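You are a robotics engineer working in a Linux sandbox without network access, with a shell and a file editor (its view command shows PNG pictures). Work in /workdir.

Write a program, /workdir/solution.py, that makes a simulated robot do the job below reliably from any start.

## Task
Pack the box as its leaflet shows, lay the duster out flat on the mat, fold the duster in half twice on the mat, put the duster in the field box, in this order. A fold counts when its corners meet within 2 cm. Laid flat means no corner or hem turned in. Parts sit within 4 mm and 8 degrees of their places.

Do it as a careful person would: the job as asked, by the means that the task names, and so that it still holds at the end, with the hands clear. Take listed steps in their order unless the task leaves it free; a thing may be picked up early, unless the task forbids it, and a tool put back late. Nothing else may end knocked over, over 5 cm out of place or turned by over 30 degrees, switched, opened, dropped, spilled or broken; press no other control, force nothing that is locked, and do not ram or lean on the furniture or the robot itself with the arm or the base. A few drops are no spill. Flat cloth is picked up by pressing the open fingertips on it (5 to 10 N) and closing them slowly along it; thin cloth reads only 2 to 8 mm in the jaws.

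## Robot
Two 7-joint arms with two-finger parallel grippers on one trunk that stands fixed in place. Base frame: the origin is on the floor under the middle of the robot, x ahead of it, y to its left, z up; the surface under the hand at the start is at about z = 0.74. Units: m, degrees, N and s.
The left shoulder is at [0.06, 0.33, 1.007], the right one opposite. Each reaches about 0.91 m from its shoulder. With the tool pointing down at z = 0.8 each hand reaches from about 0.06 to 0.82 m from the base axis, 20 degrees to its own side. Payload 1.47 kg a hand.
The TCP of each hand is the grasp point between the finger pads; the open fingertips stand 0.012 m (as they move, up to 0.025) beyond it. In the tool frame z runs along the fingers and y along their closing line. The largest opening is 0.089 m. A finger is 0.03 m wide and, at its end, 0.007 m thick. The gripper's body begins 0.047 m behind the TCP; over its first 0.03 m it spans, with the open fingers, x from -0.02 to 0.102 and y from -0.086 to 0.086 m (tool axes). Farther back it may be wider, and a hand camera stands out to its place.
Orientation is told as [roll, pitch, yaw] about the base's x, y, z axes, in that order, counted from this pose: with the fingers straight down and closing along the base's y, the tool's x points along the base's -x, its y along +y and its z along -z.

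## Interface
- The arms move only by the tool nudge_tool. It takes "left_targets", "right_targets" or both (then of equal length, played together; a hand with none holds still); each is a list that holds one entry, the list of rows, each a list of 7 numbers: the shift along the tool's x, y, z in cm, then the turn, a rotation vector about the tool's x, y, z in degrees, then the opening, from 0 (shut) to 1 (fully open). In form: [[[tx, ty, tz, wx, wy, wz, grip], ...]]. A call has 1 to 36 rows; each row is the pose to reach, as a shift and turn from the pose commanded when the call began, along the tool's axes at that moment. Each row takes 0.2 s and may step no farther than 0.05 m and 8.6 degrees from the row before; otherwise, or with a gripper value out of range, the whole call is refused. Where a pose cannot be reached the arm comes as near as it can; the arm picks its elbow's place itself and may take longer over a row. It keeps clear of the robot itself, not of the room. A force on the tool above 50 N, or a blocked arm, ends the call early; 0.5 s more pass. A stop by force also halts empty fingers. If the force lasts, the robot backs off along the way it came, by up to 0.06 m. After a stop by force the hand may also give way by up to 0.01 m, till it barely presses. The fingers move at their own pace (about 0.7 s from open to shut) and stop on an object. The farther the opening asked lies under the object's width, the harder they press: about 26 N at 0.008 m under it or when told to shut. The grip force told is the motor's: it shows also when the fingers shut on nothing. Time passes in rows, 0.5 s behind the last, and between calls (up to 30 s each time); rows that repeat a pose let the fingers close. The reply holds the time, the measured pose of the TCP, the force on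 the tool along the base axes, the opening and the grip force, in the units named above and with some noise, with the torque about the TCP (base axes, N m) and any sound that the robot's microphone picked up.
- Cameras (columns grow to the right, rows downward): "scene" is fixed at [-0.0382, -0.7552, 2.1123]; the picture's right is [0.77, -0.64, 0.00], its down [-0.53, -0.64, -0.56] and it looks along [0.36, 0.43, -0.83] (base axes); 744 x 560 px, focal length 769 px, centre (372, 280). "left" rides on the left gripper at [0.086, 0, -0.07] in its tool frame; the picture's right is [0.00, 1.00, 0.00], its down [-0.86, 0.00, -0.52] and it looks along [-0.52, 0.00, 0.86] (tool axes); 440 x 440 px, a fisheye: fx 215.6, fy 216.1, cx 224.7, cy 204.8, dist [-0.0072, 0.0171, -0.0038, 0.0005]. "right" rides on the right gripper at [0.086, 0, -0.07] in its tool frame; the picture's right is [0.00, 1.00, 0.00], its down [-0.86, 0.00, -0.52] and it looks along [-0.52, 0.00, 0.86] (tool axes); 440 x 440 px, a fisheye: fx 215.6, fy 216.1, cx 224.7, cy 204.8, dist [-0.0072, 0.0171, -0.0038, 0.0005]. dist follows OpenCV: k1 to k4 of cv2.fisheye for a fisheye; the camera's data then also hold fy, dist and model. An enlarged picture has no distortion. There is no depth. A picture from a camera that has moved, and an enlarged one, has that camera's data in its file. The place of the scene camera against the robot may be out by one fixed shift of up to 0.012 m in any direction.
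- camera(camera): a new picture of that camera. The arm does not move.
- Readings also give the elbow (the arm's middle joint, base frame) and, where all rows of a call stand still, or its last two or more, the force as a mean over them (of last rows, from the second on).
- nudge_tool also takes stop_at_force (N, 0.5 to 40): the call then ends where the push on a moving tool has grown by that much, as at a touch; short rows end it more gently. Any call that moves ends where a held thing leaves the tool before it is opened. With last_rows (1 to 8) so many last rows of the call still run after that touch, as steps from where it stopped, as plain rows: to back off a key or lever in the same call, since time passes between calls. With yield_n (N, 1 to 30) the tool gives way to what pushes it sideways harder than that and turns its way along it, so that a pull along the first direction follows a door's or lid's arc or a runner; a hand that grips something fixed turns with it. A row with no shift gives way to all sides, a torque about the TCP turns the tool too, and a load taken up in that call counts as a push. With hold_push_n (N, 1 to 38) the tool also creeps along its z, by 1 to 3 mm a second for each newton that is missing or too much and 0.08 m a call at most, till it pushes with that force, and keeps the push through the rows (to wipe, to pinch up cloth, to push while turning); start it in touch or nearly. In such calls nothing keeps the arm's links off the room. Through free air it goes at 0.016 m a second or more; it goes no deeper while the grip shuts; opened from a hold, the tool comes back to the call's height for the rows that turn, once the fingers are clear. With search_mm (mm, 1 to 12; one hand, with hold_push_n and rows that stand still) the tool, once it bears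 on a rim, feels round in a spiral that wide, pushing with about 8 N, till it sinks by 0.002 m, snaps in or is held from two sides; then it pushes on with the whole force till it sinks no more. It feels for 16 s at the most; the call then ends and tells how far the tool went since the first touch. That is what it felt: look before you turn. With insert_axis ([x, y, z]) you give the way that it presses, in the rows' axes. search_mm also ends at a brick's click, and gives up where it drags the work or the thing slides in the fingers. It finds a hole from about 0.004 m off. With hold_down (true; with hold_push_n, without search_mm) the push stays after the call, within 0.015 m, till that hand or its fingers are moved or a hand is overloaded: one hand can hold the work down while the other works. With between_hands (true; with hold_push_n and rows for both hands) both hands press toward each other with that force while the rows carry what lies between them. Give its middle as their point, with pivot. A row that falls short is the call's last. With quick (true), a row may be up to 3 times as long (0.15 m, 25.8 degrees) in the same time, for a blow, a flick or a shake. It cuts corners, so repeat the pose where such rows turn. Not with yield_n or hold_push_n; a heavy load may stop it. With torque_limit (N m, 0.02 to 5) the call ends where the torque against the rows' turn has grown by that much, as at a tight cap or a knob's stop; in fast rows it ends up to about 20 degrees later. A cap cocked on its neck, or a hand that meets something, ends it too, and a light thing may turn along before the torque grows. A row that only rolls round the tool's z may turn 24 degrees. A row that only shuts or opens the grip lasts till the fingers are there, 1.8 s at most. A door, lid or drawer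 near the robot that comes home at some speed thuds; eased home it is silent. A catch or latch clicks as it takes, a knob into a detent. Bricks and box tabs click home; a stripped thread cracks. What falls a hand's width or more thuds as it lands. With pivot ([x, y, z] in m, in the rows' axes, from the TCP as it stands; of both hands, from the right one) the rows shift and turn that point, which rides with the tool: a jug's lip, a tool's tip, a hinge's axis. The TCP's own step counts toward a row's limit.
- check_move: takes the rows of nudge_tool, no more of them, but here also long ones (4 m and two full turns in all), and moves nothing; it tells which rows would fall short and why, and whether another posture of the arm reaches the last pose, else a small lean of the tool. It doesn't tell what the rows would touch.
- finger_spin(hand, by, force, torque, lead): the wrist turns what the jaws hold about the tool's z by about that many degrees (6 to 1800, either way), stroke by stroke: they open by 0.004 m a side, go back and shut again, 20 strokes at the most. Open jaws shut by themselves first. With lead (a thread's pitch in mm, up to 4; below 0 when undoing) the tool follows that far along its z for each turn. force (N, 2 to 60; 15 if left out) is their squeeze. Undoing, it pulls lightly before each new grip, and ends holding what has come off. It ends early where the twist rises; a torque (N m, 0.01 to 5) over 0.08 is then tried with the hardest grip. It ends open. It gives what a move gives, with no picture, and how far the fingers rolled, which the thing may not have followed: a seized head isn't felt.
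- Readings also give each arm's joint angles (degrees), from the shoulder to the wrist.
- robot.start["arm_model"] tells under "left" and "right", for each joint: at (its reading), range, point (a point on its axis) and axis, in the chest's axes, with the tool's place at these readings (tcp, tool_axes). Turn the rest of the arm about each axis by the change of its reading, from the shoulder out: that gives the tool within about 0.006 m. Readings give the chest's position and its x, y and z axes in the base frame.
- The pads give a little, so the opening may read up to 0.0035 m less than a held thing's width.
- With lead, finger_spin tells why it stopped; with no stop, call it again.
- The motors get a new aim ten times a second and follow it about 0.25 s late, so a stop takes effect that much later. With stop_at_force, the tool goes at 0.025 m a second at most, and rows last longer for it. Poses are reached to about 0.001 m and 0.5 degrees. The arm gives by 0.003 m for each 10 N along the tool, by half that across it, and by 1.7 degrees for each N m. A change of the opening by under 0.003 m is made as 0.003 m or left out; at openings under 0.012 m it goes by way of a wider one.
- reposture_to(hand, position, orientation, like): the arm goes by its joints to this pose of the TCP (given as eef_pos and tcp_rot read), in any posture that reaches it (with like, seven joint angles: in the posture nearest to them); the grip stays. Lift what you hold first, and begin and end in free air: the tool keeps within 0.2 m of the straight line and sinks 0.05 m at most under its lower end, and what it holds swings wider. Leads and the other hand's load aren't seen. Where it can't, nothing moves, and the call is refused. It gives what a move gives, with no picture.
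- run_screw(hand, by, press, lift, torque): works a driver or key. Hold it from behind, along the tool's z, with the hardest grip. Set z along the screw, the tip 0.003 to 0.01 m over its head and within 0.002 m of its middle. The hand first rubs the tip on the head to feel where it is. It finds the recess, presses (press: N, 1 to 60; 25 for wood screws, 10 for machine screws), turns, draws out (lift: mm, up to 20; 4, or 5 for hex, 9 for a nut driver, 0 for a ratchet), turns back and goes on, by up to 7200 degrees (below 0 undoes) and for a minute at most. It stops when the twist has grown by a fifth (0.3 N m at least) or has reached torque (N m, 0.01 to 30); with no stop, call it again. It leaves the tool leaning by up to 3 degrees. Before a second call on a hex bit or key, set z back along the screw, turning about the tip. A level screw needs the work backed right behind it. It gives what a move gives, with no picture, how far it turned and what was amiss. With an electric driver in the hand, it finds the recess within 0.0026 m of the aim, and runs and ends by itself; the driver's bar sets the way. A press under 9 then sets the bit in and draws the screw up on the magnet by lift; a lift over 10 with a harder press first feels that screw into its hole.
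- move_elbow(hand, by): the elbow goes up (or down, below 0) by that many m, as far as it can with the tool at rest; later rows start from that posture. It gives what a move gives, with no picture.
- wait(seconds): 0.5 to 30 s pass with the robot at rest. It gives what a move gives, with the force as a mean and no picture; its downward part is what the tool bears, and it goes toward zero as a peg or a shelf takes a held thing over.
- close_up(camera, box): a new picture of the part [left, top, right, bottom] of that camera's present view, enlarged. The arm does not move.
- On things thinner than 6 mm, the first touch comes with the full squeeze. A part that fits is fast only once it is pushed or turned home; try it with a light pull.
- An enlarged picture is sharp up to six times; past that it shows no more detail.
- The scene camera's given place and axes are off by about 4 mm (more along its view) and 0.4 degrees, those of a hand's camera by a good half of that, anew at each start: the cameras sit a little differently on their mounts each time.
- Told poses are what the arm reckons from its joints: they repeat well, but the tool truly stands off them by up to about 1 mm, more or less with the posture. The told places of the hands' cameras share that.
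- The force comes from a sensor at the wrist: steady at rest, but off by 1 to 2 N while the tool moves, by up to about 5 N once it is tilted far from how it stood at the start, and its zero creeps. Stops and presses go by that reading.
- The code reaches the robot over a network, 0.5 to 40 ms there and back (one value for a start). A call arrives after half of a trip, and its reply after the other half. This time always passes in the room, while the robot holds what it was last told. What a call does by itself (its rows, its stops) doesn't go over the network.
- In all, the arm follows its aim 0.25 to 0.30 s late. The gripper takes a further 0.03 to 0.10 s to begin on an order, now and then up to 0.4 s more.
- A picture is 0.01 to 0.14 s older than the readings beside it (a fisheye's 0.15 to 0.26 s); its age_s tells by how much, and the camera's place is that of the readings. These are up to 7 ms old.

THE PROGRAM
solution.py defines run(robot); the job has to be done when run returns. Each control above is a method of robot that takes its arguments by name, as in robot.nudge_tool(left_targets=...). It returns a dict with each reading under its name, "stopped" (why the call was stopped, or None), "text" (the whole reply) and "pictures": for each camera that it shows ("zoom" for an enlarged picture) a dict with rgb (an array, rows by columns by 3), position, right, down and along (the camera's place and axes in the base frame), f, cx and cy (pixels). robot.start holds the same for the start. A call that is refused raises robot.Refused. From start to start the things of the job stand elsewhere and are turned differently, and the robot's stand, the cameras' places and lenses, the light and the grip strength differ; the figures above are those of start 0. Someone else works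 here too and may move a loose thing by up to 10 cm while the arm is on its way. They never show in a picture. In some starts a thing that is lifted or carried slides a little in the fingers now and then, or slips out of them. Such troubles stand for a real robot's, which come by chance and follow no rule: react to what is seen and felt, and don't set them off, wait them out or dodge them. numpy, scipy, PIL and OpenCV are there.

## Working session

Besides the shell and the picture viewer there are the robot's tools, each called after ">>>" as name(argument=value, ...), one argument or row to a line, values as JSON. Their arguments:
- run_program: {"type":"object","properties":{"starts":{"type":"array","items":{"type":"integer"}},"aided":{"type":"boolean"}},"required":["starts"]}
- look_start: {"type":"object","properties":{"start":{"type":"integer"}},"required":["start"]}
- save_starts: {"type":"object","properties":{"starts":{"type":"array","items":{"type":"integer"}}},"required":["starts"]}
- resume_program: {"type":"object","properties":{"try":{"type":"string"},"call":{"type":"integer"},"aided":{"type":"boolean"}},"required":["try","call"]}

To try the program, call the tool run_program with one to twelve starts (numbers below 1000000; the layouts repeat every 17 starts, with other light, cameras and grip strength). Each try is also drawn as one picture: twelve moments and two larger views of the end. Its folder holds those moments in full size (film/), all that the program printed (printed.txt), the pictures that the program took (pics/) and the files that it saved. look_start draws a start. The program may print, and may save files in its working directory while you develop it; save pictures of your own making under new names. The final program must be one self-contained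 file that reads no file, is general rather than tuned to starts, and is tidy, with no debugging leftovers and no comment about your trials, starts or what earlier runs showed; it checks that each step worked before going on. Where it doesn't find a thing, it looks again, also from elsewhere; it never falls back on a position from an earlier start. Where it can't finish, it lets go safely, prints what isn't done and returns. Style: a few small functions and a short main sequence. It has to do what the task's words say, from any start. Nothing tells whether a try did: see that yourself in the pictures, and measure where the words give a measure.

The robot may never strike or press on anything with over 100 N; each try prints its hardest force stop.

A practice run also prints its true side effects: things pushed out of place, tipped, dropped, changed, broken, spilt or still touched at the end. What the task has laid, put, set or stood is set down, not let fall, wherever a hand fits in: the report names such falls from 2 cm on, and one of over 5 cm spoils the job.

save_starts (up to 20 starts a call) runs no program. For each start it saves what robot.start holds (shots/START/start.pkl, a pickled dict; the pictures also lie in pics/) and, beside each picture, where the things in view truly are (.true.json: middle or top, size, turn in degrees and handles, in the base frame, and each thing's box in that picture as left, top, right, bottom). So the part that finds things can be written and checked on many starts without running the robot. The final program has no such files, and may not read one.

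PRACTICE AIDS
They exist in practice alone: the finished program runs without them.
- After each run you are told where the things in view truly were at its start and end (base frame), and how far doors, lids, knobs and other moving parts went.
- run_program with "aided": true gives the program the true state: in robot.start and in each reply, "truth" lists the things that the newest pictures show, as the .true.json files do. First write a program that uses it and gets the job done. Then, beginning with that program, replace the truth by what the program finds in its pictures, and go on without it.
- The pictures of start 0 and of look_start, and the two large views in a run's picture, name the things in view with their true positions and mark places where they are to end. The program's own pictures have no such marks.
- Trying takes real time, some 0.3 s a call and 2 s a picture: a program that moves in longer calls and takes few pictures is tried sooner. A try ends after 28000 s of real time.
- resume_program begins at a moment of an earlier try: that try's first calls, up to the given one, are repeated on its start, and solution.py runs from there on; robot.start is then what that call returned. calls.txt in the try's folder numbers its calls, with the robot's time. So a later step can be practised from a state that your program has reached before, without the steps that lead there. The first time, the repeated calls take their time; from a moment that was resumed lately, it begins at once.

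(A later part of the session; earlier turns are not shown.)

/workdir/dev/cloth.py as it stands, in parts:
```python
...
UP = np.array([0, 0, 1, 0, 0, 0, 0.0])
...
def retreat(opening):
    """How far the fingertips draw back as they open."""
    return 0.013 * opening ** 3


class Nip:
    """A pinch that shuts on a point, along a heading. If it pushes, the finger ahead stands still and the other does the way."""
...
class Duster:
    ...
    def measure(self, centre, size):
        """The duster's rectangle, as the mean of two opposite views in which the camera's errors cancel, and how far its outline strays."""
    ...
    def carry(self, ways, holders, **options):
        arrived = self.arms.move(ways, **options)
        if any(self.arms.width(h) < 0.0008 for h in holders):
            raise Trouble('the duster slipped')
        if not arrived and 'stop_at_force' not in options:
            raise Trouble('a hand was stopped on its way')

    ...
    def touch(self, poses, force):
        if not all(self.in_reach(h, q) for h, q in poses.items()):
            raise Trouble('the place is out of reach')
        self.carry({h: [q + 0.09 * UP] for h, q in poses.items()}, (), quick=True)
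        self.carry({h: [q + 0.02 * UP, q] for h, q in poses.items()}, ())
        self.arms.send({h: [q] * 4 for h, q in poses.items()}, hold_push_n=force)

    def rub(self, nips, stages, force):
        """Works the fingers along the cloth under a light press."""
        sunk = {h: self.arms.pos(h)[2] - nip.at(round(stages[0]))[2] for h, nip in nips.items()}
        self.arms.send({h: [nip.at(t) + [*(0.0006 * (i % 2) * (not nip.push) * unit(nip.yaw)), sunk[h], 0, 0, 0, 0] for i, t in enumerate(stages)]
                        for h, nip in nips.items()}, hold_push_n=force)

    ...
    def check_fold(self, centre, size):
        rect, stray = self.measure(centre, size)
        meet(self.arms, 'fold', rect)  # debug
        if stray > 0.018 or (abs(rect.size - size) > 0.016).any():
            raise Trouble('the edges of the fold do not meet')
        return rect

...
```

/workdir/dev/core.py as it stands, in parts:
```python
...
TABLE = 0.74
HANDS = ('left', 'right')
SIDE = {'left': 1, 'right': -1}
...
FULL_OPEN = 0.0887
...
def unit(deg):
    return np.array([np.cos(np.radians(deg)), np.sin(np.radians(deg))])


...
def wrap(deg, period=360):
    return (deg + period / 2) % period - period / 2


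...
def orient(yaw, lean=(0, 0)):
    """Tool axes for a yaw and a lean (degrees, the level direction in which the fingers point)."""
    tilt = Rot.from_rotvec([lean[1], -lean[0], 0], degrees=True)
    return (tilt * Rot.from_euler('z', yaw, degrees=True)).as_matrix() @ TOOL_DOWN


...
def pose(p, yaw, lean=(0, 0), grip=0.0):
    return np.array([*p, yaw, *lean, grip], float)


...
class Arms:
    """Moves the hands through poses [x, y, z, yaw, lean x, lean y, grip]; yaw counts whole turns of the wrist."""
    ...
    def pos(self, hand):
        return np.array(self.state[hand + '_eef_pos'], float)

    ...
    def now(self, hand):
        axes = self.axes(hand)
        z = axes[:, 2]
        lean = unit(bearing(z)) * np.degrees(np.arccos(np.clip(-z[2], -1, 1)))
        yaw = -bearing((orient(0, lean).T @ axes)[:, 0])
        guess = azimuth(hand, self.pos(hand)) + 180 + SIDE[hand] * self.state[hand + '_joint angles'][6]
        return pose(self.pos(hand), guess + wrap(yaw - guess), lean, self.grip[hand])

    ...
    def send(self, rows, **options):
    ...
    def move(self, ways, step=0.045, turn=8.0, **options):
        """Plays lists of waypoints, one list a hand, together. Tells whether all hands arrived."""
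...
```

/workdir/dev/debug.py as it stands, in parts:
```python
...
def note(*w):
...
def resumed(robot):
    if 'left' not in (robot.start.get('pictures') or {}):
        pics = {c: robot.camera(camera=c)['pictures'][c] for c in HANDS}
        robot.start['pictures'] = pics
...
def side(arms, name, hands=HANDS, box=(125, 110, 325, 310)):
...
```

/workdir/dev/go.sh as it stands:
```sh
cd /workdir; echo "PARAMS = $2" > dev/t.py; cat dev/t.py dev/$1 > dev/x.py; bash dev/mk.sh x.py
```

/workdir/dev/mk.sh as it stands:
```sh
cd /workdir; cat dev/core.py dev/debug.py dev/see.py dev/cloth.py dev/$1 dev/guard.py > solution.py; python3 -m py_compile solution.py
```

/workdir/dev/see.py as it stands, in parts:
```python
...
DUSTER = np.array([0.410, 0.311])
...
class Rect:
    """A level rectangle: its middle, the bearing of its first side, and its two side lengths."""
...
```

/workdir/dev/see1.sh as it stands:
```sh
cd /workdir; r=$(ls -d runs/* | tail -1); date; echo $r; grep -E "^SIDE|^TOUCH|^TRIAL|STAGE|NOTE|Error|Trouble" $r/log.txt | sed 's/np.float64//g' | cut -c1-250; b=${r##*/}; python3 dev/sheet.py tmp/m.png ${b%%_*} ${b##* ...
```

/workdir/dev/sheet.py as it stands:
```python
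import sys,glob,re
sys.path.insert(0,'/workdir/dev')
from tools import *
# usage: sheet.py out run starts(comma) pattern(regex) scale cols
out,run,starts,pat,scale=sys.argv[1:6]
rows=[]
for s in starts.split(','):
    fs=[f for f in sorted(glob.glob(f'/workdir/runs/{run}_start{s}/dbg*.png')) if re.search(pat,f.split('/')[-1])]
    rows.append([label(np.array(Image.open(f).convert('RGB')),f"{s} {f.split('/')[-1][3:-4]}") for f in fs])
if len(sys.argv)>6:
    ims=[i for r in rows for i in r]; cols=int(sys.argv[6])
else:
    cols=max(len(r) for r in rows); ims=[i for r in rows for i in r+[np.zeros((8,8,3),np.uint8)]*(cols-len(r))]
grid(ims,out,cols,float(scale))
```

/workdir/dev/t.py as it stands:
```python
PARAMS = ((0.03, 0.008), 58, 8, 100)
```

>>> resume_program(
  try="020_start4",
  call=83,
  aided=true,
)

```text
start 4: the program ran to its end; ended at 207 s after 48 calls; force stops 0; side effects: none; picture: runs/032_start4/film.png
truly, at the start (base frame, m): flight pack middle [0.573, -0.399, 0.795], turned -76.0 degrees; flight pack middle [0.629, -0.392, 0.795], turned -90.0 degrees; glue bottle middle [0.649, -0.498, 0.791], turned 60.0 degrees; propeller tube middle [0.657, -0.307, 0.807], turned -171.0 degrees; cell checker middle [0.582, -0.488, 0.778], turned 131.0 degrees; duster middle [0.688, 0.021, 0.763], its own corners [[0.624, 0.107, 0.741], [0.597, 0.017, 0.748], [0.799, -0.068, 0.741], [0.64, 0.078, 0.784]], 18% lying open; mat top [0.482, 0.024, 0.74], turned -90.0 degrees; field box top [0.343, -0.421, 0.746], turned -90.0 degrees; field box middle [0.375, -0.421, 0.763], turned -90.0 degrees; field box leaflet middle [0.861, -0.318, 0.873], turned -95.0 degrees; teal t-shirt middle [0.881, 0.114, 0.779], its own corners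 (two of the hem, then the upper outer ends) [[0.8, 0.119, 0.746], [0.876, 0.137, 0.745], [0.897, 0.015, 0.745], [0.82, 0.187, 0.747]], the middle of its top edge [0.973, 0.061, 0.746], 17% lying open; laundry tub middle [0.872, 0.104, 0.782], turned -90.0 degrees; folded teal t-shirt middle [0.378, 0.461, 0.771], turned -89.0 degrees; folded teal t-shirt middle [0.376, 0.453, 0.75], turned -91.0 degrees
truly, at the end (base frame, m): flight pack middle [0.573, -0.399, 0.795], turned -76.0 degrees; flight pack middle [0.629, -0.392, 0.795], turned -90.0 degrees; glue bottle middle [0.649, -0.498, 0.791], turned 60.0 degrees; propeller tube middle [0.657, -0.307, 0.807], turned -171.0 degrees; cell checker middle [0.582, -0.488, 0.778], turned 131.0 degrees; duster middle [0.557, 0.036, 0.746], its own corners [[0.671, -0.013, 0.741], [0.668, -0.017, 0.742], [0.666, 0.001, 0.748], [0.647, -0.027, 0.761]], 26% lying open; mat top [0.482, 0.024, 0.74], turned -90.0 degrees; field box top [0.343, -0.421, 0.746], turned -90.0 degrees; field box middle [0.375, -0.421, 0.763], turned -90.0 degrees; teal t-shirt middle [0.881, 0.114, 0.779], its own corners (two of the hem, then the upper outer ends) [[0.8, 0.119, 0.746], [0.876, 0.137, 0.745], [0.897, 0.015, 0.745], [0.82, 0.187, 0.747]], the middle of its top edge [0.973, 0.061, 0.746], 17% lying open; laundry tub middle [0.872, 0.104, 0.782], turned -90.0 degrees; carton of horns middle [0.937, 0.02, 1.236], turned -90.0 degrees
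```

```bash
cd /workdir; bash dev/see1.sh '0[2-9]|1' 0.6 3
```

```text
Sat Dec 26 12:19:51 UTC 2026
runs/032_start4
SIDE T [ 0.267 -0.092  0.74 ] K [0.239 0.063 0.74 ] along 10.265390583484105
SIDE pinched {'left': 0.0036, 'right': 0.0672} [[0.666, -0.015, 0.741], [0.662, -0.02, 0.744], [0.269, -0.096, 0.745], [0.275, -0.089, 0.741]]
SIDE pinned {'left': 0.0027, 'right': 0.068} [[0.666, -0.015, 0.741], [0.662, -0.02, 0.744], [0.271, -0.096, 0.75], [0.275, -0.09, 0.741]]
SIDE raised {'left': 0.0027, 'right': 0.0677} [[0.666, -0.015, 0.741], [0.662, -0.02, 0.744], [0.286, -0.099, 0.756], [0.275, -0.089, 0.741]]
SIDE shut {'left': 0.0027, 'right': 0.0027} [[0.666, -0.015, 0.741], [0.662, -0.02, 0.744], [0.302, -0.103, 0.756], [0.282, -0.091, 0.748]]
SIDE apex {'left': 0.0027, 'right': 0.0027} [[0.666, -0.015, 0.741], [0.662, -0.02, 0.744], [0.479, -0.069, 0.892], [0.455, -0.066, 0.878]]
SIDE down {'left': 0.0036, 'right': 0.0032} [[0.67, -0.013, 0.741], [0.667, -0.017, 0.746], [0.654, -0.025, 0.769], [0.634, -0.032, 0.756]]
SIDE opened {'left': 0.0149, 'right': 0.0149} [[0.671, -0.013, 0.741], [0.667, -0.017, 0.743], [0.661, -0.013, 0.768], [0.634, -0.034, 0.756]]
SIDE off {'left': 0.0149, 'right': 0.0149} [[0.671, -0.013, 0.741], [0.668, -0.017, 0.742], [0.666, 0.001, 0.748], [0.647, -0.027, 0.761]]
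STAGE fold 207 s [0.205 0.158] d [5, 16, 19, 30, 34, 36] top 0.782 open 0.26
```

View /workdir/tmp/m.png

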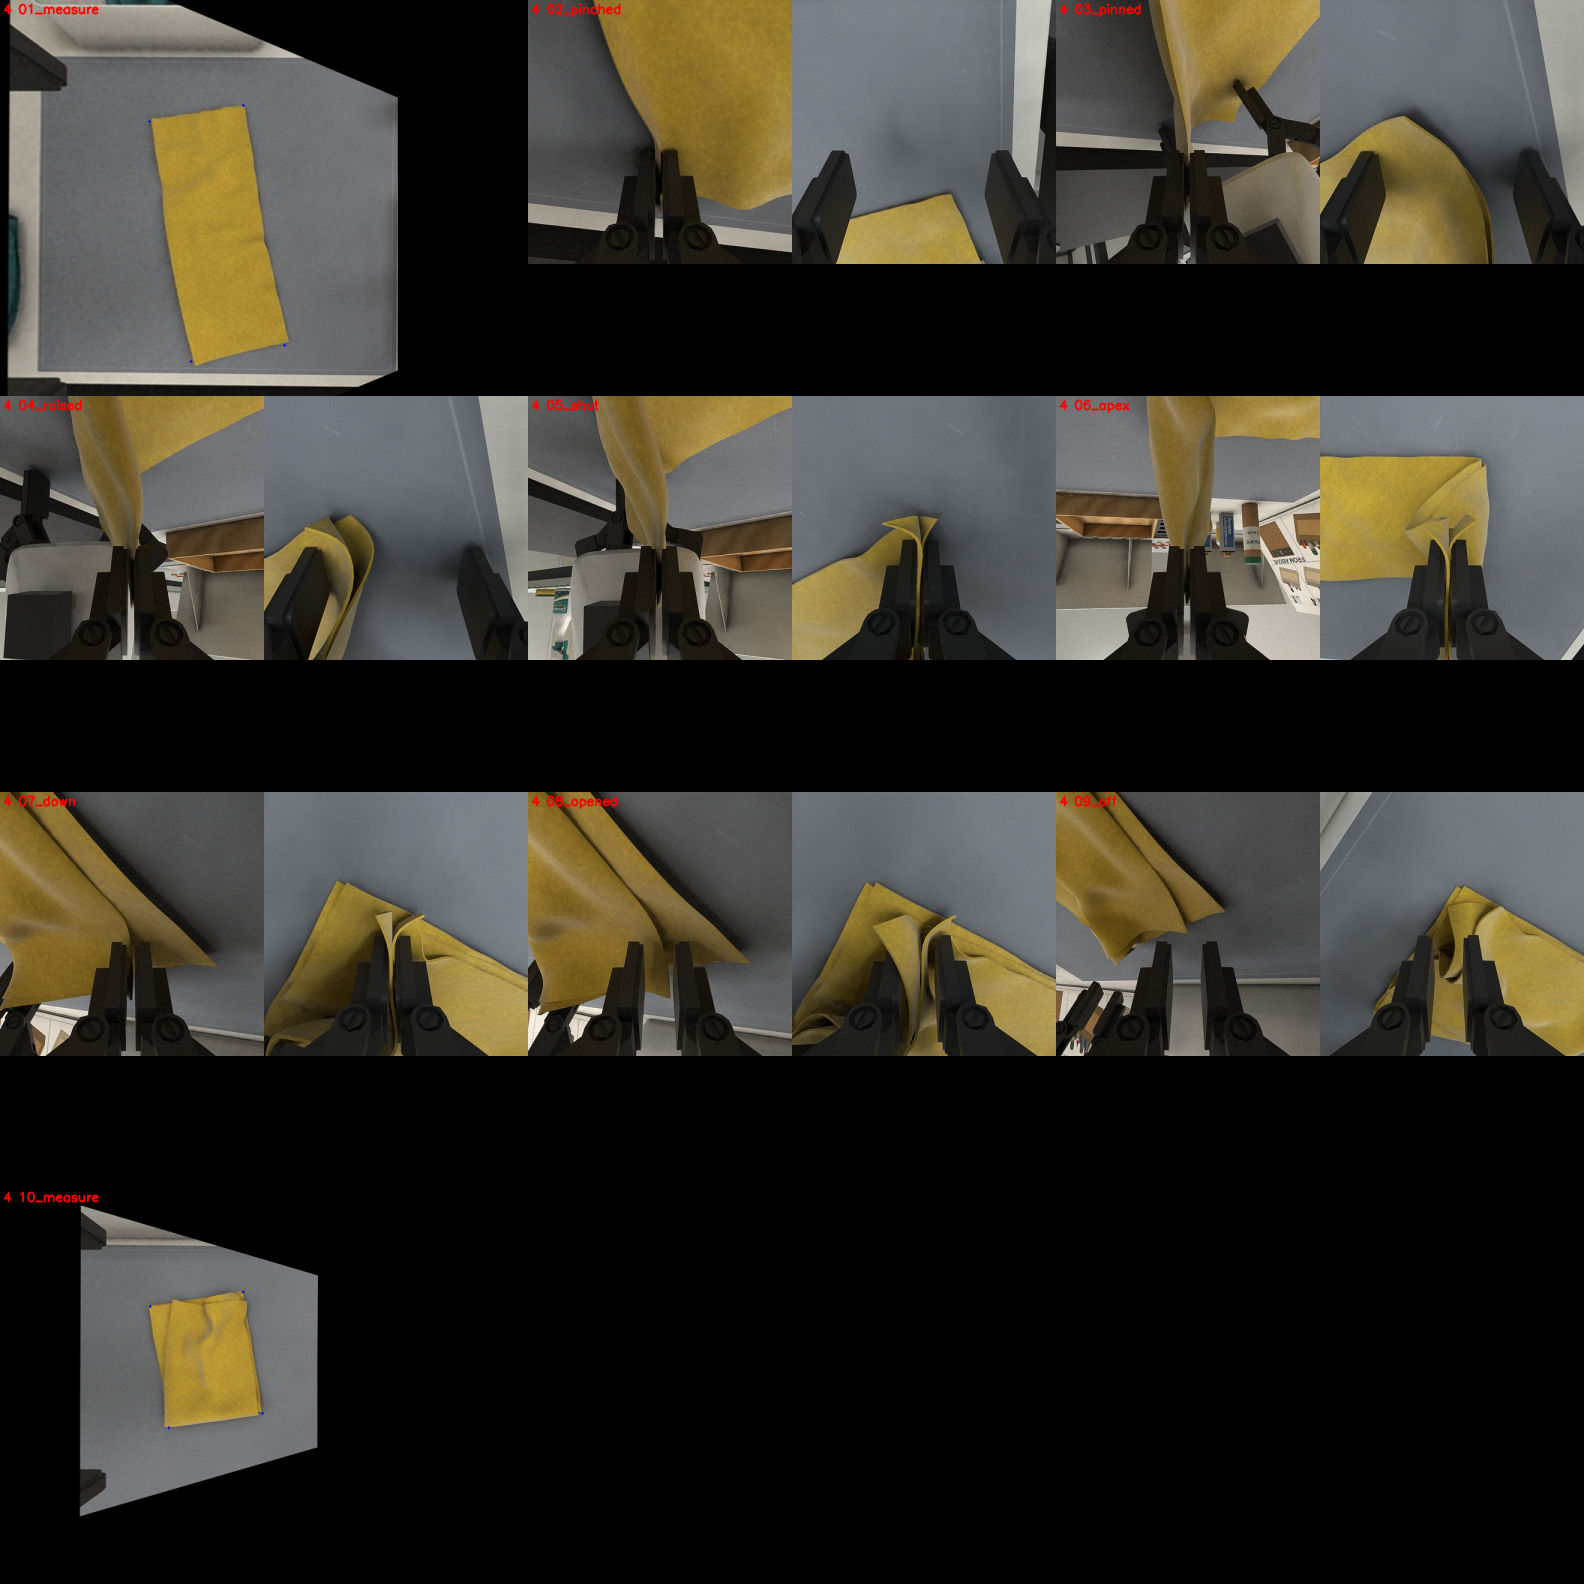

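```bash
cd /workdir; cat dev/x5.py; grep -E "^SIDE|STAGE|^TRIAL" runs/028_start4/log.txt | cut -c1-220; grep -E "rows" runs/032_start4/log.txt | cut -c1-260 | tail -13
```

```text
def scoop(d, specs, force):
    """specs: {hand: (point, inward bearing, yaw, depth, opening, leans)}"""
    arms = d.arms
    def at(h, t):
        p, b, yaw, depth, opening, leans = specs[h]
        lean = np.interp(t, np.linspace(0, 1, len(leans)), leans)
        xy = p + unit(b) * (depth - opening * (1 - t) * FULL_OPEN / 2 - 0.024 * np.sin(np.radians(lean)))
        return pose([*xy, LOW + 0.003 - retreat(opening * (1 - t))], yaw + wrap(b + 90 - yaw, 180), unit(b) * lean, opening * (1 - t))
    d.carry({h: [at(h, 0) + 0.08 * UP] for h in specs}, (), quick=True)
    d.carry({h: [at(h, 0) + 0.02 * UP, at(h, 0)] for h in specs}, ())
    arms.send({h: [at(h, 0)] * 4 for h in specs}, hold_push_n=force)
    note('TOUCH', {h: (arms.pos(h)[2], arms.force(h)[2], round(float(np.array(arms.state[h + '_torque'])[:2] @ unit(specs[h][1] + 90)), 3)) for h in specs})
    dz = {h: arms.pos(h)[2] - at(h, 0)[2] for h in specs}
    arms.send({h: [at(h, t) + dz[h] * UP for t in np.r_[np.linspace(0, 1, 11)[1:], 1]] for h in specs}, hold_push_n=force)


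def fold_over(d, rect, skew, depth, opening, leans, force, ahead):
    arms = d.arms
    along = wrap(rect.angle, 180)
    u, v = unit(along), unit(along + 90)
    L, W = rect.size
    end = rect.centre - L / 2 * u
    inset = 0.013 * (1 - skew / 45)
    scoop(d, {'left': (end + (W / 2 - 0.011) * v, along, along + 270, 0.033, 0.5, (0, 0)),
              'right': (end - (W / 2 - inset) * v, along + skew, along + 90 + skew, depth, opening, leans)}, force)
    side(arms, 'pinched')
    q = {h: arms.now(h) for h in HANDS}
    turn = {'left': 0, 'right': -2 * skew}
    def at(h, s, z):
        run = 2 * (rect.centre - q[h][:2]) @ u + ahead
        return pose([*(q[h][:2] + s * run * u), LOW + z], q[h][3] + turn[h] * np.clip(2 * s - 0.5, 0, 1))
    def go(legs, **k):
        d.carry({h: [at(h, *l) for l in legs] for h in HANDS}, HANDS, **k)
    go([(0.04, 0.045)], step=0.025)
    side(arms, 'up')
    go([(0.25, 0.11), (0.5, 0.14)], step=0.025)
    side(arms, 'apex')
    go([(0.75, 0.09), (0.95, 0.03), (1, 0.012)], step=0.025)
    side(arms, 'down')
    out = {'left': u, 'right': unit(along - skew)}
    arms.send({h: [arms.but(h, [*arms.pos(h)[:2], LOW + 0.008])] * 4 for h in HANDS}, hold_push_n=3)
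    arms.send({h: [arms.now(h) + [*(out[h] * 0.4 * t * FULL_OPEN / 2), -retreat(0.4 * t), 0, 0, 0, 0.4 * t] for t in np.r_[np.linspace(0.25, 1, 5), 1]] for h in HANDS}, hold_push_n=3)
    side(arms, 'opened')
    base = {h: arms.now(h) for h in HANDS}
    reach = {'left': 0.033, 'right': depth}
    def over(h, back, z):
        return base[h] + [*((reach[h] - back) * out[h]), z, 0, 0, 0, 0]
    arms.move({h: [base[h] + 0.002 * UP, over(h, 0.012, 0.002)] for h in HANDS}, step=0.005)
    for back, rows, force in ((0.012, 4, 5), (0.003, 4, 5), (0.008, 20, 15)):
        arms.move({h: [over(h, back, 0.002)] for h in HANDS}, step=0.005)
        arms.send({h: [arms.now(h)] * rows for h in HANDS}, hold_push_n=force)
        side(arms, 'pressing', ['right'])
        arms.move({h: [over(h, back, 0.035)] for h in HANDS})
        side(arms, 'pressed', ['right'])
        meet(arms, 'pressed')
        arms.move({h: [over(h, 0.035, 0.035), over(h, 0.035, 0.002)] for h in HANDS})


def run(robot):
    resumed(robot)
    arms = Arms(robot)
    d = Duster(arms, [0.482, 0.024])
    r = Rect(0.4405, 0.072, 20.2, 0.416, 0.157)
    d.touch({h: nip(h, r.at(0.7 * SIDE[h], -0.7), 110, 0, 200) for h in HANDS}, 4)
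    arms.send({h: [arms.now(h) + [0.006 * t * (h == 'right'), -(0.08 if h == 'left' else 0.03) * t, 0, 0, 0, 0, 0] for t in np.linspace(0.2, 1, 5)] for h in HANDS}, hold_push_n=4)
    arms.move({h: [arms.now(h) + 0.1 * UP] for h in HANDS})
    r = d.measure(np.array([0.45, 0.02]), DUSTER * [1, 0.51])
    fold_over(d, r, *PARAMS)
SIDE pinched {'left': 0.0044, 'right': 0.0027} [[0.665, -0.017, 0.741], [0.661, -0.021, 0.744], [0.294, -0.054, 0.772], [0.302, -0.057, 0.742]]
SIDE up {'left': 0.0024, 'right': 0.0027} [[0.665, -0.017, 0.741], [0.661, -0.021, 0.744], [0.307, -0.051, 0.812], [0.313, -0.057, 0.782]]
SIDE apex {'left': 0.0024, 'right': 0.0027} [[0.665, -0.017, 0.741], [0.661, -0.021, 0.744], [0.464, -0.024, 0.909], [0.464, -0.032, 0.878]]
SIDE down {'left': 0.0024, 'right': 0.0027} [[0.67, -0.016, 0.743], [0.668, -0.019, 0.746], [0.632, 0.008, 0.781], [0.626, 0.001, 0.751]]
SIDE opened {'left': 0.0356, 'right': 0.0356} [[0.671, -0.016, 0.741], [0.669, -0.02, 0.742], [0.651, -0.006, 0.77], [0.627, -0.001, 0.746]]
SIDE pressing {'left': 0.0356, 'right': 0.036} [[0.696, -0.023, 0.741], [0.694, -0.026, 0.745], [0.684, -0.029, 0.762], [0.657, -0.015, 0.745]]
SIDE pressed {'left': 0.0352, 'right': 0.0356} [[0.696, -0.022, 0.741], [0.694, -0.026, 0.742], [0.673, -0.03, 0.774], [0.662, -0.008, 0.755]]
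STAGE pressed 200 s d [4, 31, 38, 38, 39, 41] top 0.774 open 0.25
SIDE pressing {'left': 0.0356, 'right': 0.036} [[0.697, -0.023, 0.741], [0.695, -0.027, 0.742], [0.701, -0.035, 0.766], [0.688, -0.016, 0.746]]
SIDE pressed {'left': 0.0352, 'right': 0.0356} [[0.697, -0.023, 0.741], [0.695, -0.027, 0.743], [0.707, -0.042, 0.742], [0.685, -0.018, 0.756]]
STAGE pressed 207 s d [4, 18, 19, 19, 21, 35] top 0.764 open 0.28
SIDE pressing {'left': 0.0364, 'right': 0.0372} [[0.698, -0.022, 0.741], [0.696, -0.026, 0.741], [0.71, -0.042, 0.741], [0.692, -0.02, 0.749]]
SIDE pressed {'left': 0.0352, 'right': 0.0356} [[0.698, -0.023, 0.741], [0.696, -0.027, 0.742], [0.709, -0.044, 0.741], [0.692, -0.024, 0.75]]
STAGE pressed 217 s d [4, 9, 10, 21, 23, 27] top 0.762 open 0.28
  [57s sim 181.7] 11 rows l [0.2573, 0.0378, 0.7671] [-0.3, 0.0, -169.8] F [-0.3, 1.3, 4.3] w 0.0036 e [0.2, 0.35, 1.27] q7 99 | r [0.2816, -0.1712, 0.8175] [-0.2, 0.2, 80.6] F [-0.1, -0.4, 0.4] w 0.0672 e [0.04, -0.41, 1.29] q7 149
  [67s sim 183.7] 7 rows l [0.2913, 0.0286, 0.8332] [22.9, -25.0, -149.8] F [-0.1, 0.3, -0.1] w 0.0027 e [0.2, 0.49, 1.21] q7 98 | r [0.2813, -0.1712, 0.8176] [-0.2, 0.2, 80.6] F [0.0, -0.4, 0.7] w 0.0672 e [0.04, -0.41, 1.29] q7 149
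  [72s sim 185.5] 6 rows l [0.2913, 0.0285, 0.8332] [22.9, -24.9, -149.9] F [-0.1, 0.0, 0.0] w 0.0027 e [0.2, 0.49, 1.21] q7 98 | r [0.2685, -0.0537, 0.7671] [0.2, -8.1, 68.1] F [0.0, -0.2, 0.6] w 0.0672 e [0.09, -0.29, 1.3] q7 155
  [77s sim 186.8] 4 rows l [0.2912, 0.0285, 0.8332] [22.9, -24.9, -149.9] F [0.0, 0.0, 0.0] w 0.0027 e [0.2, 0.49, 1.21] q7 98 | r [0.2703, -0.0545, 0.7619] [-0.6, -8.0, 68.1] F [-0.5, -2.1, 5.5] w 0.068 e [0.09, -0.28, 1.3] q7 155
  [87s sim 188.4] 5 rows l [0.3589, -0.015, 0.8564] [0.0, -40.1, -124.7] F [-0.3, -0.1, 0.1] w 0.0027 e [0.27, 0.47, 1.17] q7 105 | r [0.2703, -0.0545, 0.7622] [-0.5, -8.0, 68.1] F [-0.7, -0.6, 3.8] w 0.0677 e [0.09, -0.28, 1.3] q7 155
  [100s sim 190.7] 8 rows l [0.3591, -0.0151, 0.8574] [0.2, -40.0, -124.8] F [0.1, 0.1, 0.0] w 0.0027 e [0.27, 0.47, 1.17] q7 105 | r [0.2997, -0.0681, 0.7687] [0.3, -8.0, 68.5] F [-1.1, -0.1, 3.7] w 0.0027 e [0.1, -0.28, 1.3] q7 145
  [118s sim 193.7] 12 rows l [0.442, 0.0829, 0.9164] [0.0, -45.1, -79.9] F [0.4, -0.3, 0.1] w 0.0027 e [0.15, 0.52, 1.21] q7 128 | r [0.463, -0.0355, 0.8982] [0.2, 0.0, 100.1] F [-0.1, 0.2, 0.2] w 0.0027 e [0.12, -0.24, 1.28] q7 109
  [140s sim 196.9] 13 rows l [0.627, 0.106, 0.7762] [-21.0, -19.5, -31.6] F [-2.3, -5.4, 2.3] w 0.0036 e [0.29, 0.4, 1.18] q7 159 | r [0.6254, -0.0018, 0.7746] [-0.2, 0.1, 132.4] F [1.8, 5.9, -1.2] w 0.0032 e [0.25, -0.15, 1.15] q7 64
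  [154s sim 199.3] 1 rows l [0.6267, 0.1047, 0.7765] [-21.1, -19.6, -31.6] F [0.0, 0.2, 0.1] w 0.0149 e [0.29, 0.4, 1.18] q7 159 | r [0.6259, -0.0014, 0.7747] [-0.3, 0.0, 132.4] F [-0.1, -0.3, 0.7] w 0.0149 e [0.25, -0.15, 1.15] q7 64
  [166s sim 201.3] 6 rows l [0.6203, 0.1501, 0.8252] [-20.5, -19.1, -31.3] F [0.0, -0.2, -0.1] w 0.0149 e [0.26, 0.42, 1.21] q7 156 | r [0.6651, 0.0014, 0.8255] [-0.3, 0.0, 132.3] F [-0.3, -0.3, 0.6] w 0.0149 e [0.27, -0.16, 1.12] q7 65
  [170s sim 203.3] 6 rows l [0.5516, 0.0785, 1.005] [0.1, -0.1, -89.6] F [-0.5, -0.5, 0.0] w 0.0884 e [0.22, 0.34, 1.26] q7 133 | r [0.4203, -0.3557, 1.0197] [0.0, 0.4, -179.8] F [-0.3, -0.5, 0.5] w 0.0888 e [0.0, -0.45, 1.27] q7 17
  [174s sim 205.9] 9 rows l [0.5529, 0.0093, 1.0041] [0.2, 0.2, 107.8] F [0.0, 0.1, 0.0] w 0.0884 e [0.3, 0.34, 1.19] q7 -12 | r [0.4204, -0.3561, 1.0202] [-0.1, -0.1, -179.9] F [-0.3, 0.0, 0.4] w 0.0888 e [0.01, -0.45, 1.27] q7 17
  [175s sim 206.7] 1 rows l [0.553, -0.0001, 1.005] [-0.1, -0.1, 89.9] F [-0.1, 0.2, -0.3] w 0.0884 e [0.3, 0.33, 1.18] q7 -29 | r [0.4206, -0.3559, 1.0201] [-0.1, -0.1, -179.8] F [-0.2, -0.4, 0.3] w 0.0888 e [0.01, -0.45, 1.27] q7 17
```

```bash
cd /workdir/dev; cat > x8.py <<'EOF'


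CAP = 999
def aim(point, yaw, lean=(0, 0), grip=0.0, offset=(0, 0)):
    """The pose that puts the fingertips (or a point this far beside their middle, in tool axes) at a point."""
    return pose(np.asarray(point) - orient(yaw, lean) @ [*offset, 0.024 - retreat(grip)], yaw, lean, grip)


def fold2(d, rect, pin, ryaw, slide, over, delta):
    arms = d.arms
    along = wrap(rect.angle, 180)
    strip = Rect(*rect.centre, along, *rect.size)
    L, W = strip.size
    at = lambda u, v, z=0: np.array([*(strip.at(-1, -1) + [u, v] @ strip.axes), TABLE + z])
    way = lambda deg, n=1: n * unit(along + deg)
    note('SIDE T', at(0, 0), 'K', at(0, W), 'along', along)
    G, P = np.array([0.002, W]) + 0.034 * unit(delta - 90), np.array(pin)
    left = Nip(at(*G)[:2], along + delta - 90, along + 180 + delta, 0.5, True)
    arms.move({'right': [aim(at(0.0, -0.08, 0.06), along + 70, way(70, 0), 0.75)]}, quick=True)
    d.touch({'left': left.at(0)}, 6)
    d.rub({'left': left}, np.r_[np.linspace(0.1, 1, 10), 1], 6)
    side(arms, 'pinched')
    b, n = unit(47), unit(137)
    foot, r = P + b * ((G - P) @ b), (G - P) @ n
    def arc(a, more=0):
        return aim(at(*(foot + n * (r + more) * np.cos(np.radians(a))), (r + more) * np.sin(np.radians(a)) + 0.004), along + 180 + delta, way(-135, min(25, 0.5 * a)))
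    arms.move({'left': [arc(15, -0.004), arc(30, -0.004), arc(50, -0.004)]}, step=0.02)
    def rq(p, z, yaw, g=0):
        return aim(at(*p, z), along + yaw, (0, 0), g, (0, -g * FULL_OPEN / 2))
    arms.move({'right': [rq(P, 0.05, ryaw, 0.75), rq(P, 0.005, ryaw, 0.75)]}, step=0.03)
    arms.send({'right': [rq(P, 0.005, ryaw, 0.75)] * 4}, hold_push_n=3)
    z0 = arms.pos('right')[2] - rq(P, 0, ryaw, 0.75)[2]
    arms.move({'left': [arc(70, -0.002), arc(90, 0), arc(over, 0)]}, step=0.02)
    side(arms, 'raised')
    arms.send({'right': [rq(P, z0 + 0.001, ryaw, g) for g in np.r_[np.linspace(0.65, 0.14, 6), 0.14]]})
    side(arms, 'near')
    R = P - slide * unit(ryaw)
    arms.move({'right': [rq(P, z0 + 0.004, ryaw, 0.14), rq(R, z0 + 0.004, ryaw, 0.14)]}, step=0.006)
    side(arms, 'slid')
    arms.move({'right': [rq(R, z0 + 0.004, ryaw, 0)]})
    side(arms, 'shut')
    lq = lambda u, z, yaw, lean, dv=0: aim(at(u, G[1] - 0.004 - dv, z), along + yaw, way(yaw, lean))
    rr = lambda u, z, yaw: rq((u, R[1]), z, yaw)
    d.carry({'left': [lq(0.12, 0.12, 250, 30, 0.02), lq(L / 2, 0.16, 270, 30, 0.008)], 'right': [rr(0.10, 0.075, 70), rr(L / 2, 0.125, 90)]}, HANDS, step=0.02)
    side(arms, 'apex')
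    d.carry({'left': [lq(L - 0.11, 0.11, 295, 25, 0.008), lq(L - 0.05, 0.04, 310, 15, 0.004), lq(L - G[0], 0.012, 360 - delta, 8)],
             'right': [rr(L - 0.12, 0.08, 105), rr(L - 0.06, 0.03, 115), rr(L - R[0], 0.008, 180 - ryaw)]}, HANDS, step=0.02)
    side(arms, 'down')
    arms.send({h: [arms.now(h)] * 4 for h in HANDS}, hold_push_n=2.5)
    out = {'left': way(90 - delta), 'right': way(90 - ryaw)}
    arms.send({h: [arms.now(h) + [*(out[h] * t * FULL_OPEN / 2), -retreat(t), 0, 0, 0, t] for t in (0.15, 0.3, 0.45, 0.6, 0.6)] for h in HANDS})
    side(arms, 'opened')
    arms.move({h: [arms.now(h) + [*(out[h] * k), z, 0, 0, 0, 0] for k, z in ((0, 0.008), (0.03, 0.012), (0.04, 0.05))] for h in HANDS}, step=0.012)
    side(arms, 'off')
    return d.check_fold(strip.at(0.5, 0), DUSTER * 0.51)


def run(robot):
    resumed(robot)
    arms = Arms(robot)
    d = Duster(arms, [0.482, 0.024])
    r = Rect(0.4405, 0.072, 20.2, 0.416, 0.157)
    d.touch({h: Nip(r.at(0.7 * SIDE[h], -0.7), 110, 200).at(1) for h in HANDS}, 4)
    arms.send({h: [arms.now(h) + [0.006 * t * (h == 'right'), -(0.08 if h == 'left' else 0.03) * t, 0, 0, 0, 0, 0] for t in np.linspace(0.2, 1, 5)] for h in HANDS}, hold_push_n=4)
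    arms.move({h: [arms.now(h) + 0.1 * UP] for h in HANDS})
    r, _ = d.measure(np.array([0.45, 0.02]), DUSTER * [1, 0.51])
    fold2(d, r, *PARAMS)
EOF
bash go.sh x8.py "((0.046, 0.026), 60, 0.026, 100, 42)"
```

```text
(no output)
```

>>> resume_program(
  try="020_start4",
  call=83,
  aided=true,
)

```text
start 4: the program ran to its end; ended at 214 s after 53 calls; force stops 0; side effects: none; picture: runs/033_start4/film.png
truly, at the start (base frame, m): flight pack middle [0.573, -0.399, 0.795], turned -76.0 degrees; flight pack middle [0.629, -0.392, 0.795], turned -90.0 degrees; glue bottle middle [0.649, -0.498, 0.791], turned 60.0 degrees; propeller tube middle [0.657, -0.307, 0.807], turned -171.0 degrees; cell checker middle [0.582, -0.488, 0.778], turned 131.0 degrees; duster middle [0.688, 0.021, 0.763], its own corners [[0.624, 0.107, 0.741], [0.597, 0.017, 0.748], [0.799, -0.068, 0.741], [0.64, 0.078, 0.784]], 18% lying open; mat top [0.482, 0.024, 0.74], turned -90.0 degrees; field box top [0.343, -0.421, 0.746], turned -90.0 degrees; field box middle [0.375, -0.421, 0.763], turned -90.0 degrees; field box leaflet middle [0.861, -0.318, 0.873], turned -95.0 degrees; teal t-shirt middle [0.881, 0.114, 0.779], its own corners (two of the hem, then the upper outer ends) [[0.8, 0.119, 0.746], [0.876, 0.137, 0.745], [0.897, 0.015, 0.745], [0.82, 0.187, 0.747]], the middle of its top edge [0.973, 0.061, 0.746], 17% lying open; laundry tub middle [0.872, 0.104, 0.782], turned -90.0 degrees; folded teal t-shirt middle [0.378, 0.461, 0.771], turned -89.0 degrees; folded teal t-shirt middle [0.376, 0.453, 0.75], turned -91.0 degrees
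truly, at the end (base frame, m): flight pack middle [0.573, -0.399, 0.795], turned -76.0 degrees; flight pack middle [0.629, -0.392, 0.795], turned -90.0 degrees; glue bottle middle [0.649, -0.498, 0.791], turned 60.0 degrees; propeller tube middle [0.657, -0.307, 0.807], turned -171.0 degrees; cell checker middle [0.582, -0.488, 0.778], turned 131.0 degrees; duster middle [0.557, 0.035, 0.745], its own corners [[0.676, -0.012, 0.741], [0.673, -0.016, 0.742], [0.67, 0.003, 0.744], [0.659, -0.014, 0.758]], 26% lying open; mat top [0.482, 0.024, 0.74], turned -90.0 degrees; field box top [0.343, -0.421, 0.746], turned -90.0 degrees; field box middle [0.375, -0.421, 0.763], turned -90.0 degrees; teal t-shirt middle [0.881, 0.114, 0.779], its own corners (two of the hem, then the upper outer ends) [[0.8, 0.119, 0.746], [0.876, 0.137, 0.745], [0.897, 0.015, 0.745], [0.82, 0.187, 0.747]], the middle of its top edge [0.973, 0.061, 0.746], 17% lying open; laundry tub middle [0.872, 0.104, 0.782], turned -90.0 degrees
```

```bash
cd /workdir; bash dev/see1.sh '^(0[2-9]|1)' 0.6 3
```

```text
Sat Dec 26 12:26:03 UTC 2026
runs/033_start4
SIDE T [ 0.267 -0.092  0.74 ] K [0.236 0.063 0.74 ] along 11.189043841332222
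SIDE pinched {'left': 0.0027, 'right': 0.0672} [[0.666, -0.014, 0.741], [0.662, -0.019, 0.744], [0.257, -0.089, 0.745], [0.265, -0.083, 0.741]]
SIDE raised {'left': 0.0027, 'right': 0.0677} [[0.666, -0.014, 0.741], [0.662, -0.019, 0.744], [0.273, -0.094, 0.77], [0.265, -0.078, 0.745]]
SIDE near {'left': 0.0027, 'right': 0.0116} [[0.667, -0.014, 0.741], [0.662, -0.019, 0.744], [0.285, -0.102, 0.764], [0.278, -0.071, 0.758]]
SIDE slid {'left': 0.0027, 'right': 0.0116} [[0.667, -0.014, 0.741], [0.662, -0.018, 0.744], [0.291, -0.108, 0.763], [0.281, -0.099, 0.755]]
SIDE shut {'left': 0.0027, 'right': 0.0032} [[0.667, -0.014, 0.741], [0.662, -0.018, 0.744], [0.289, -0.109, 0.767], [0.291, -0.101, 0.756]]
SIDE apex {'left': 0.0027, 'right': 0.0027} [[0.667, -0.014, 0.741], [0.662, -0.018, 0.744], [0.471, -0.073, 0.887], [0.469, -0.069, 0.875]]
SIDE down {'left': 0.0032, 'right': 0.0032} [[0.674, -0.011, 0.741], [0.671, -0.015, 0.743], [0.642, -0.023, 0.776], [0.645, -0.028, 0.761]]
SIDE opened {'left': 0.0536, 'right': 0.0532} [[0.676, -0.011, 0.741], [0.673, -0.016, 0.742], [0.668, 0.005, 0.745], [0.657, -0.018, 0.759]]
SIDE off {'left': 0.0536, 'right': 0.0532} [[0.676, -0.012, 0.741], [0.673, -0.016, 0.742], [0.67, 0.003, 0.744], [0.659, -0.014, 0.758]]
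STAGE fold 214 s [0.208 0.157] d [5, 16, 19, 21, 24, 24] top 0.773 open 0.26Traceback (most recent call last):
  File "/workdir/dev/sheet.py", line 14, in <module>
    grid(ims,out,cols,float(scale))
    ~~~~^^^^^^^^^^^^^^^^^^^^^^^^^^^
  File "/workdir/dev/tools.py", line 13, in grid
    h = max(i.shape[0] for i in ims); w = max(i.shape[1] for i in ims)
ValueError: max() iterable argument is empty
```

View /workdir/tmp/m.png

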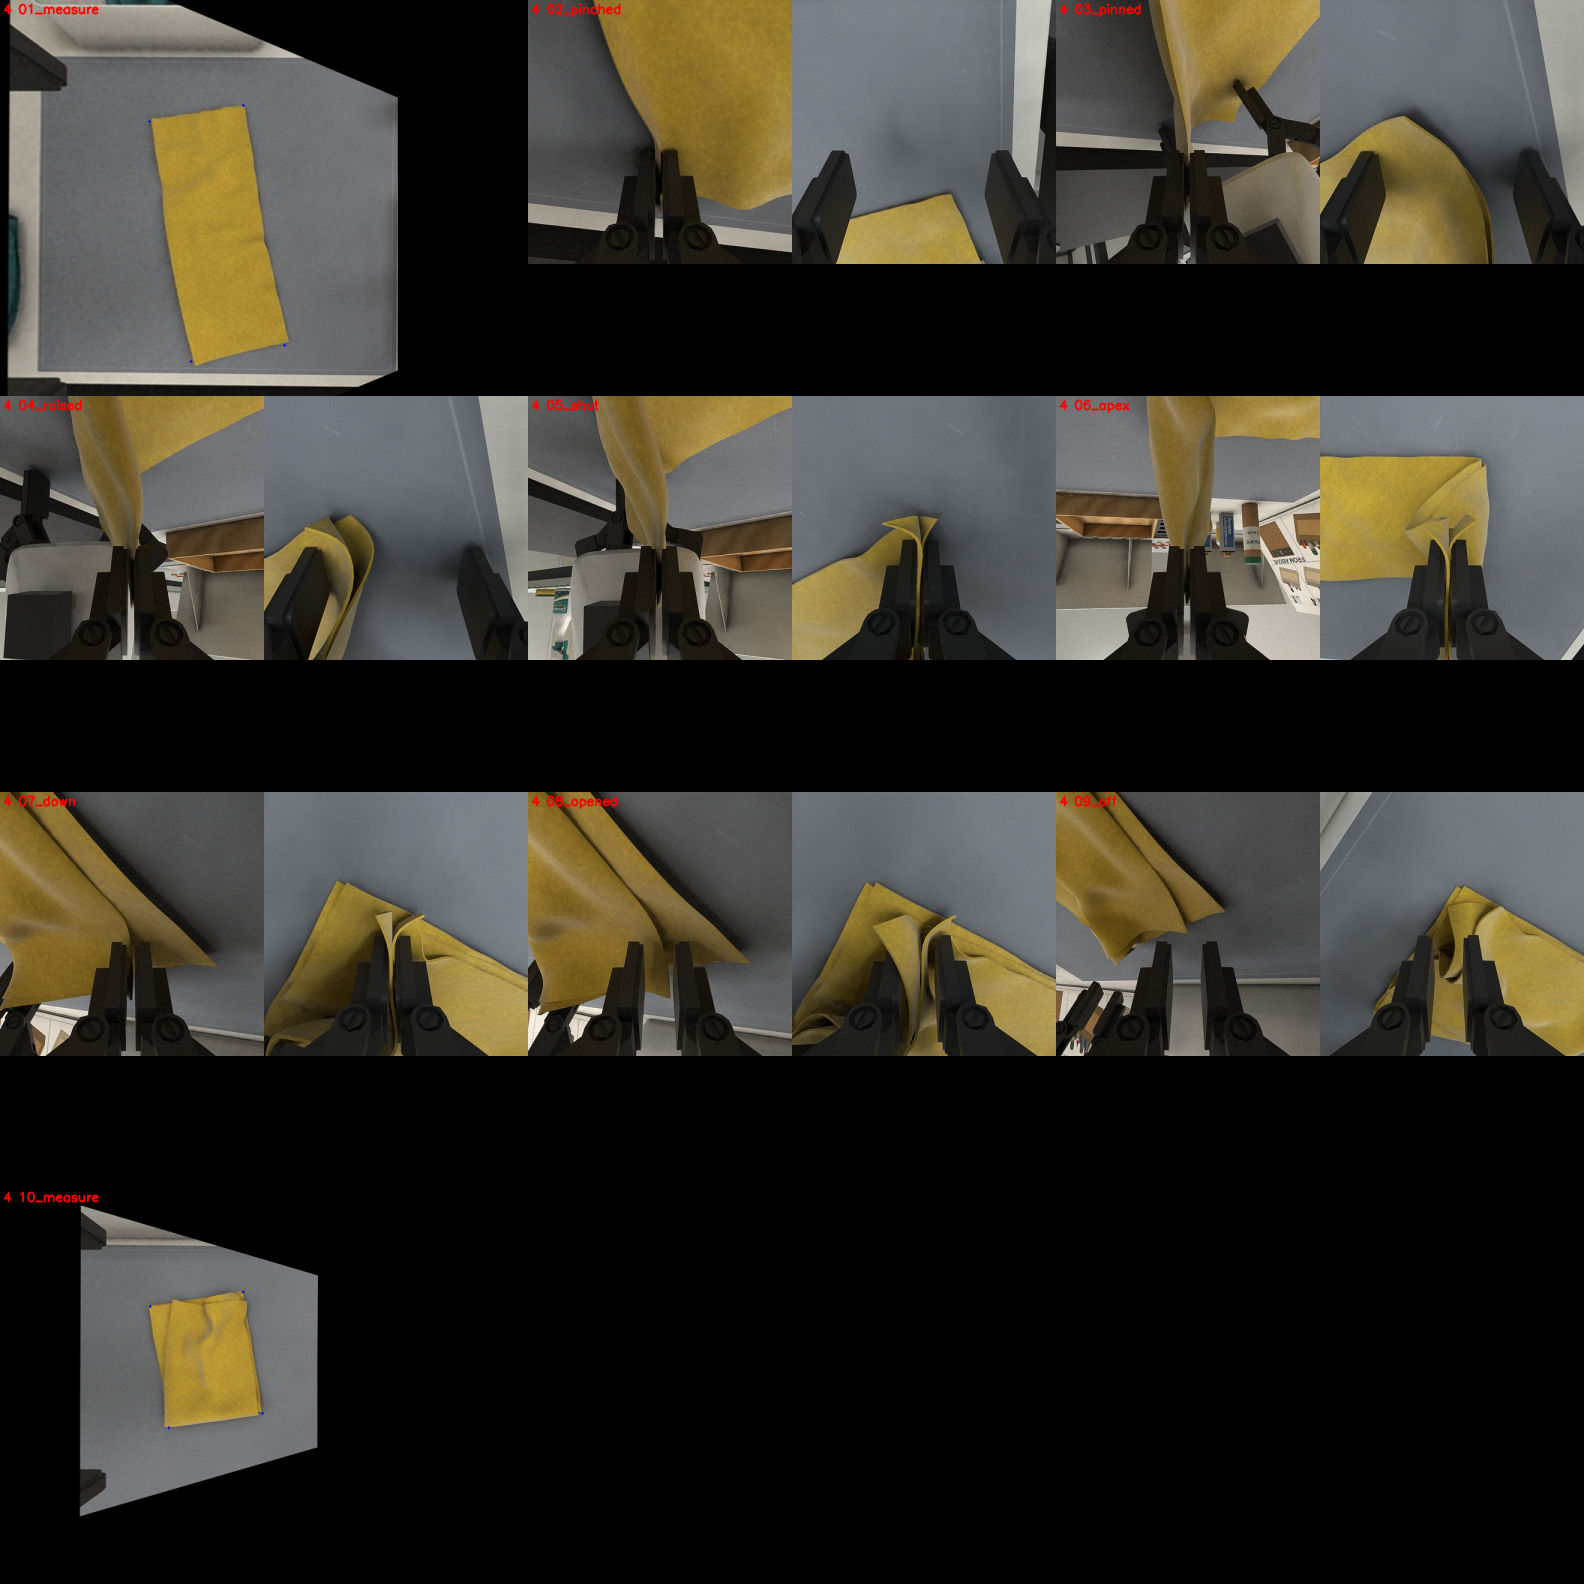

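```bash
cd /workdir; bash dev/see1.sh 'dbg(0[2-9]|1)' 0.6 3 >/dev/null; grep -E "rows" runs/033_start4/log.txt | cut -c1-260 | tail -15 | head -12
```

```text
  [70s sim 184.8] 6 rows l [0.2992, 0.0343, 0.8297] [1.6, -25.1, -127.2] F [0.0, -0.1, -0.2] w 0.0027 e [0.18, 0.43, 1.26] q7 99 | r [0.2814, -0.1709, 0.818] [0.0, -0.1, 81.4] F [0.1, -0.4, 0.6] w 0.0672 e [0.04, -0.41, 1.29] q7 147
  [78s sim 186.8] 7 rows l [0.2992, 0.0343, 0.8294] [1.5, -25.0, -127.2] F [0.0, -0.1, 0.0] w 0.0027 e [0.18, 0.43, 1.26] q7 99 | r [0.2764, -0.0463, 0.7638] [-0.1, 0.1, 71.2] F [0.0, -0.6, 0.5] w 0.0672 e [0.09, -0.26, 1.3] q7 156
  [83s sim 188.1] 4 rows l [0.2997, 0.034, 0.8294] [1.5, -25.0, -127.2] F [-0.2, 0.0, 0.0] w 0.0027 e [0.18, 0.43, 1.26] q7 99 | r [0.2752, -0.0459, 0.7617] [-0.4, 0.1, 71.2] F [-0.4, -1.1, 3.8] w 0.0677 e [0.09, -0.26, 1.29] q7 157
  [91s sim 189.7] 5 rows l [0.3592, -0.0029, 0.8524] [1.4, -25.0, -127.2] F [-0.3, -0.1, 0.0] w 0.0027 e [0.21, 0.4, 1.25] q7 99 | r [0.2753, -0.0459, 0.7617] [-0.4, 0.1, 71.2] F [-0.4, -1.0, 3.6] w 0.0677 e [0.09, -0.26, 1.29] q7 157
  [104s sim 191.7] 7 rows l [0.3589, -0.0025, 0.8524] [1.5, -25.0, -127.2] F [0.1, 0.1, 0.0] w 0.0027 e [0.21, 0.4, 1.25] q7 99 | r [0.3012, -0.055, 0.768] [0.2, -0.3, 71.3] F [-1.4, 0.1, 3.7] w 0.0116 e [0.1, -0.26, 1.29] q7 150
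  [114s sim 193.5] 6 rows l [0.3589, -0.0025, 0.8523] [1.5, -25.0, -127.2] F [-0.1, 0.1, 0.0] w 0.0027 e [0.21, 0.4, 1.25] q7 99 | r [0.2926, -0.0804, 0.7706] [0.3, 0.0, 71.0] F [0.0, -0.1, 0.5] w 0.0116 e [0.1, -0.29, 1.3] q7 154
  [122s sim 194.9] 1 rows l [0.3589, -0.0025, 0.8524] [1.5, -25.0, -127.2] F [0.0, 0.1, -0.1] w 0.0027 e [0.21, 0.4, 1.25] q7 99 | r [0.2987, -0.0814, 0.7708] [-0.1, 0.2, 71.0] F [-0.6, -0.4, 0.7] w 0.0032 e [0.1, -0.28, 1.3] q7 154
  [140s sim 197.7] 11 rows l [0.4408, 0.078, 0.9218] [0.3, -29.8, -78.9] F [0.1, -0.7, 0.0] w 0.0027 e [0.12, 0.44, 1.28] q7 128 | r [0.466, -0.0482, 0.8897] [0.1, 0.0, 101.4] F [-0.3, 0.4, 0.2] w 0.0027 e [0.12, -0.24, 1.28] q7 106
  [165s sim 201.5] 13 rows l [0.613, 0.1066, 0.7758] [-0.5, -7.9, -31.0] F [-0.6, -4.0, 2.7] w 0.0032 e [0.2, 0.12, 1.17] q7 136 | r [0.632, -0.0126, 0.7723] [-0.2, -0.2, 131.1] F [-0.6, 3.4, 0.9] w 0.0032 e [0.25, -0.15, 1.14] q7 64
  [176s sim 202.9] 4 rows l [0.613, 0.1065, 0.7757] [-0.4, -7.9, -31.0] F [-0.9, -3.6, 2.8] w 0.0032 e [0.2, 0.12, 1.17] q7 136 | r [0.6321, -0.0124, 0.7711] [-0.3, -0.2, 131.1] F [-0.7, 3.0, 1.9] w 0.0032 e [0.25, -0.15, 1.14] q7 63
  [182s sim 204.5] 5 rows l [0.6268, 0.1329, 0.7731] [-0.2, -7.9, -30.5] F [-0.1, -0.1, 0.1] w 0.0536 e [0.21, 0.13, 1.16] q7 134 | r [0.6527, 0.0016, 0.7678] [-0.1, -0.2, 131.1] F [-0.6, -0.8, 1.6] w 0.0532 e [0.27, -0.15, 1.12] q7 65
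  [190s sim 206.7] 8 rows l [0.6469, 0.1671, 0.8229] [-0.2, -7.9, -30.5] F [-0.3, -0.1, -0.2] w 0.0536 e [0.22, 0.15, 1.18] q7 133 | r [0.6831, 0.0276, 0.8175] [-0.2, -0.1, 131.0] F [-0.4, -0.2, 0.4] w 0.0532 e [0.3, -0.17, 1.06] q7 71
```

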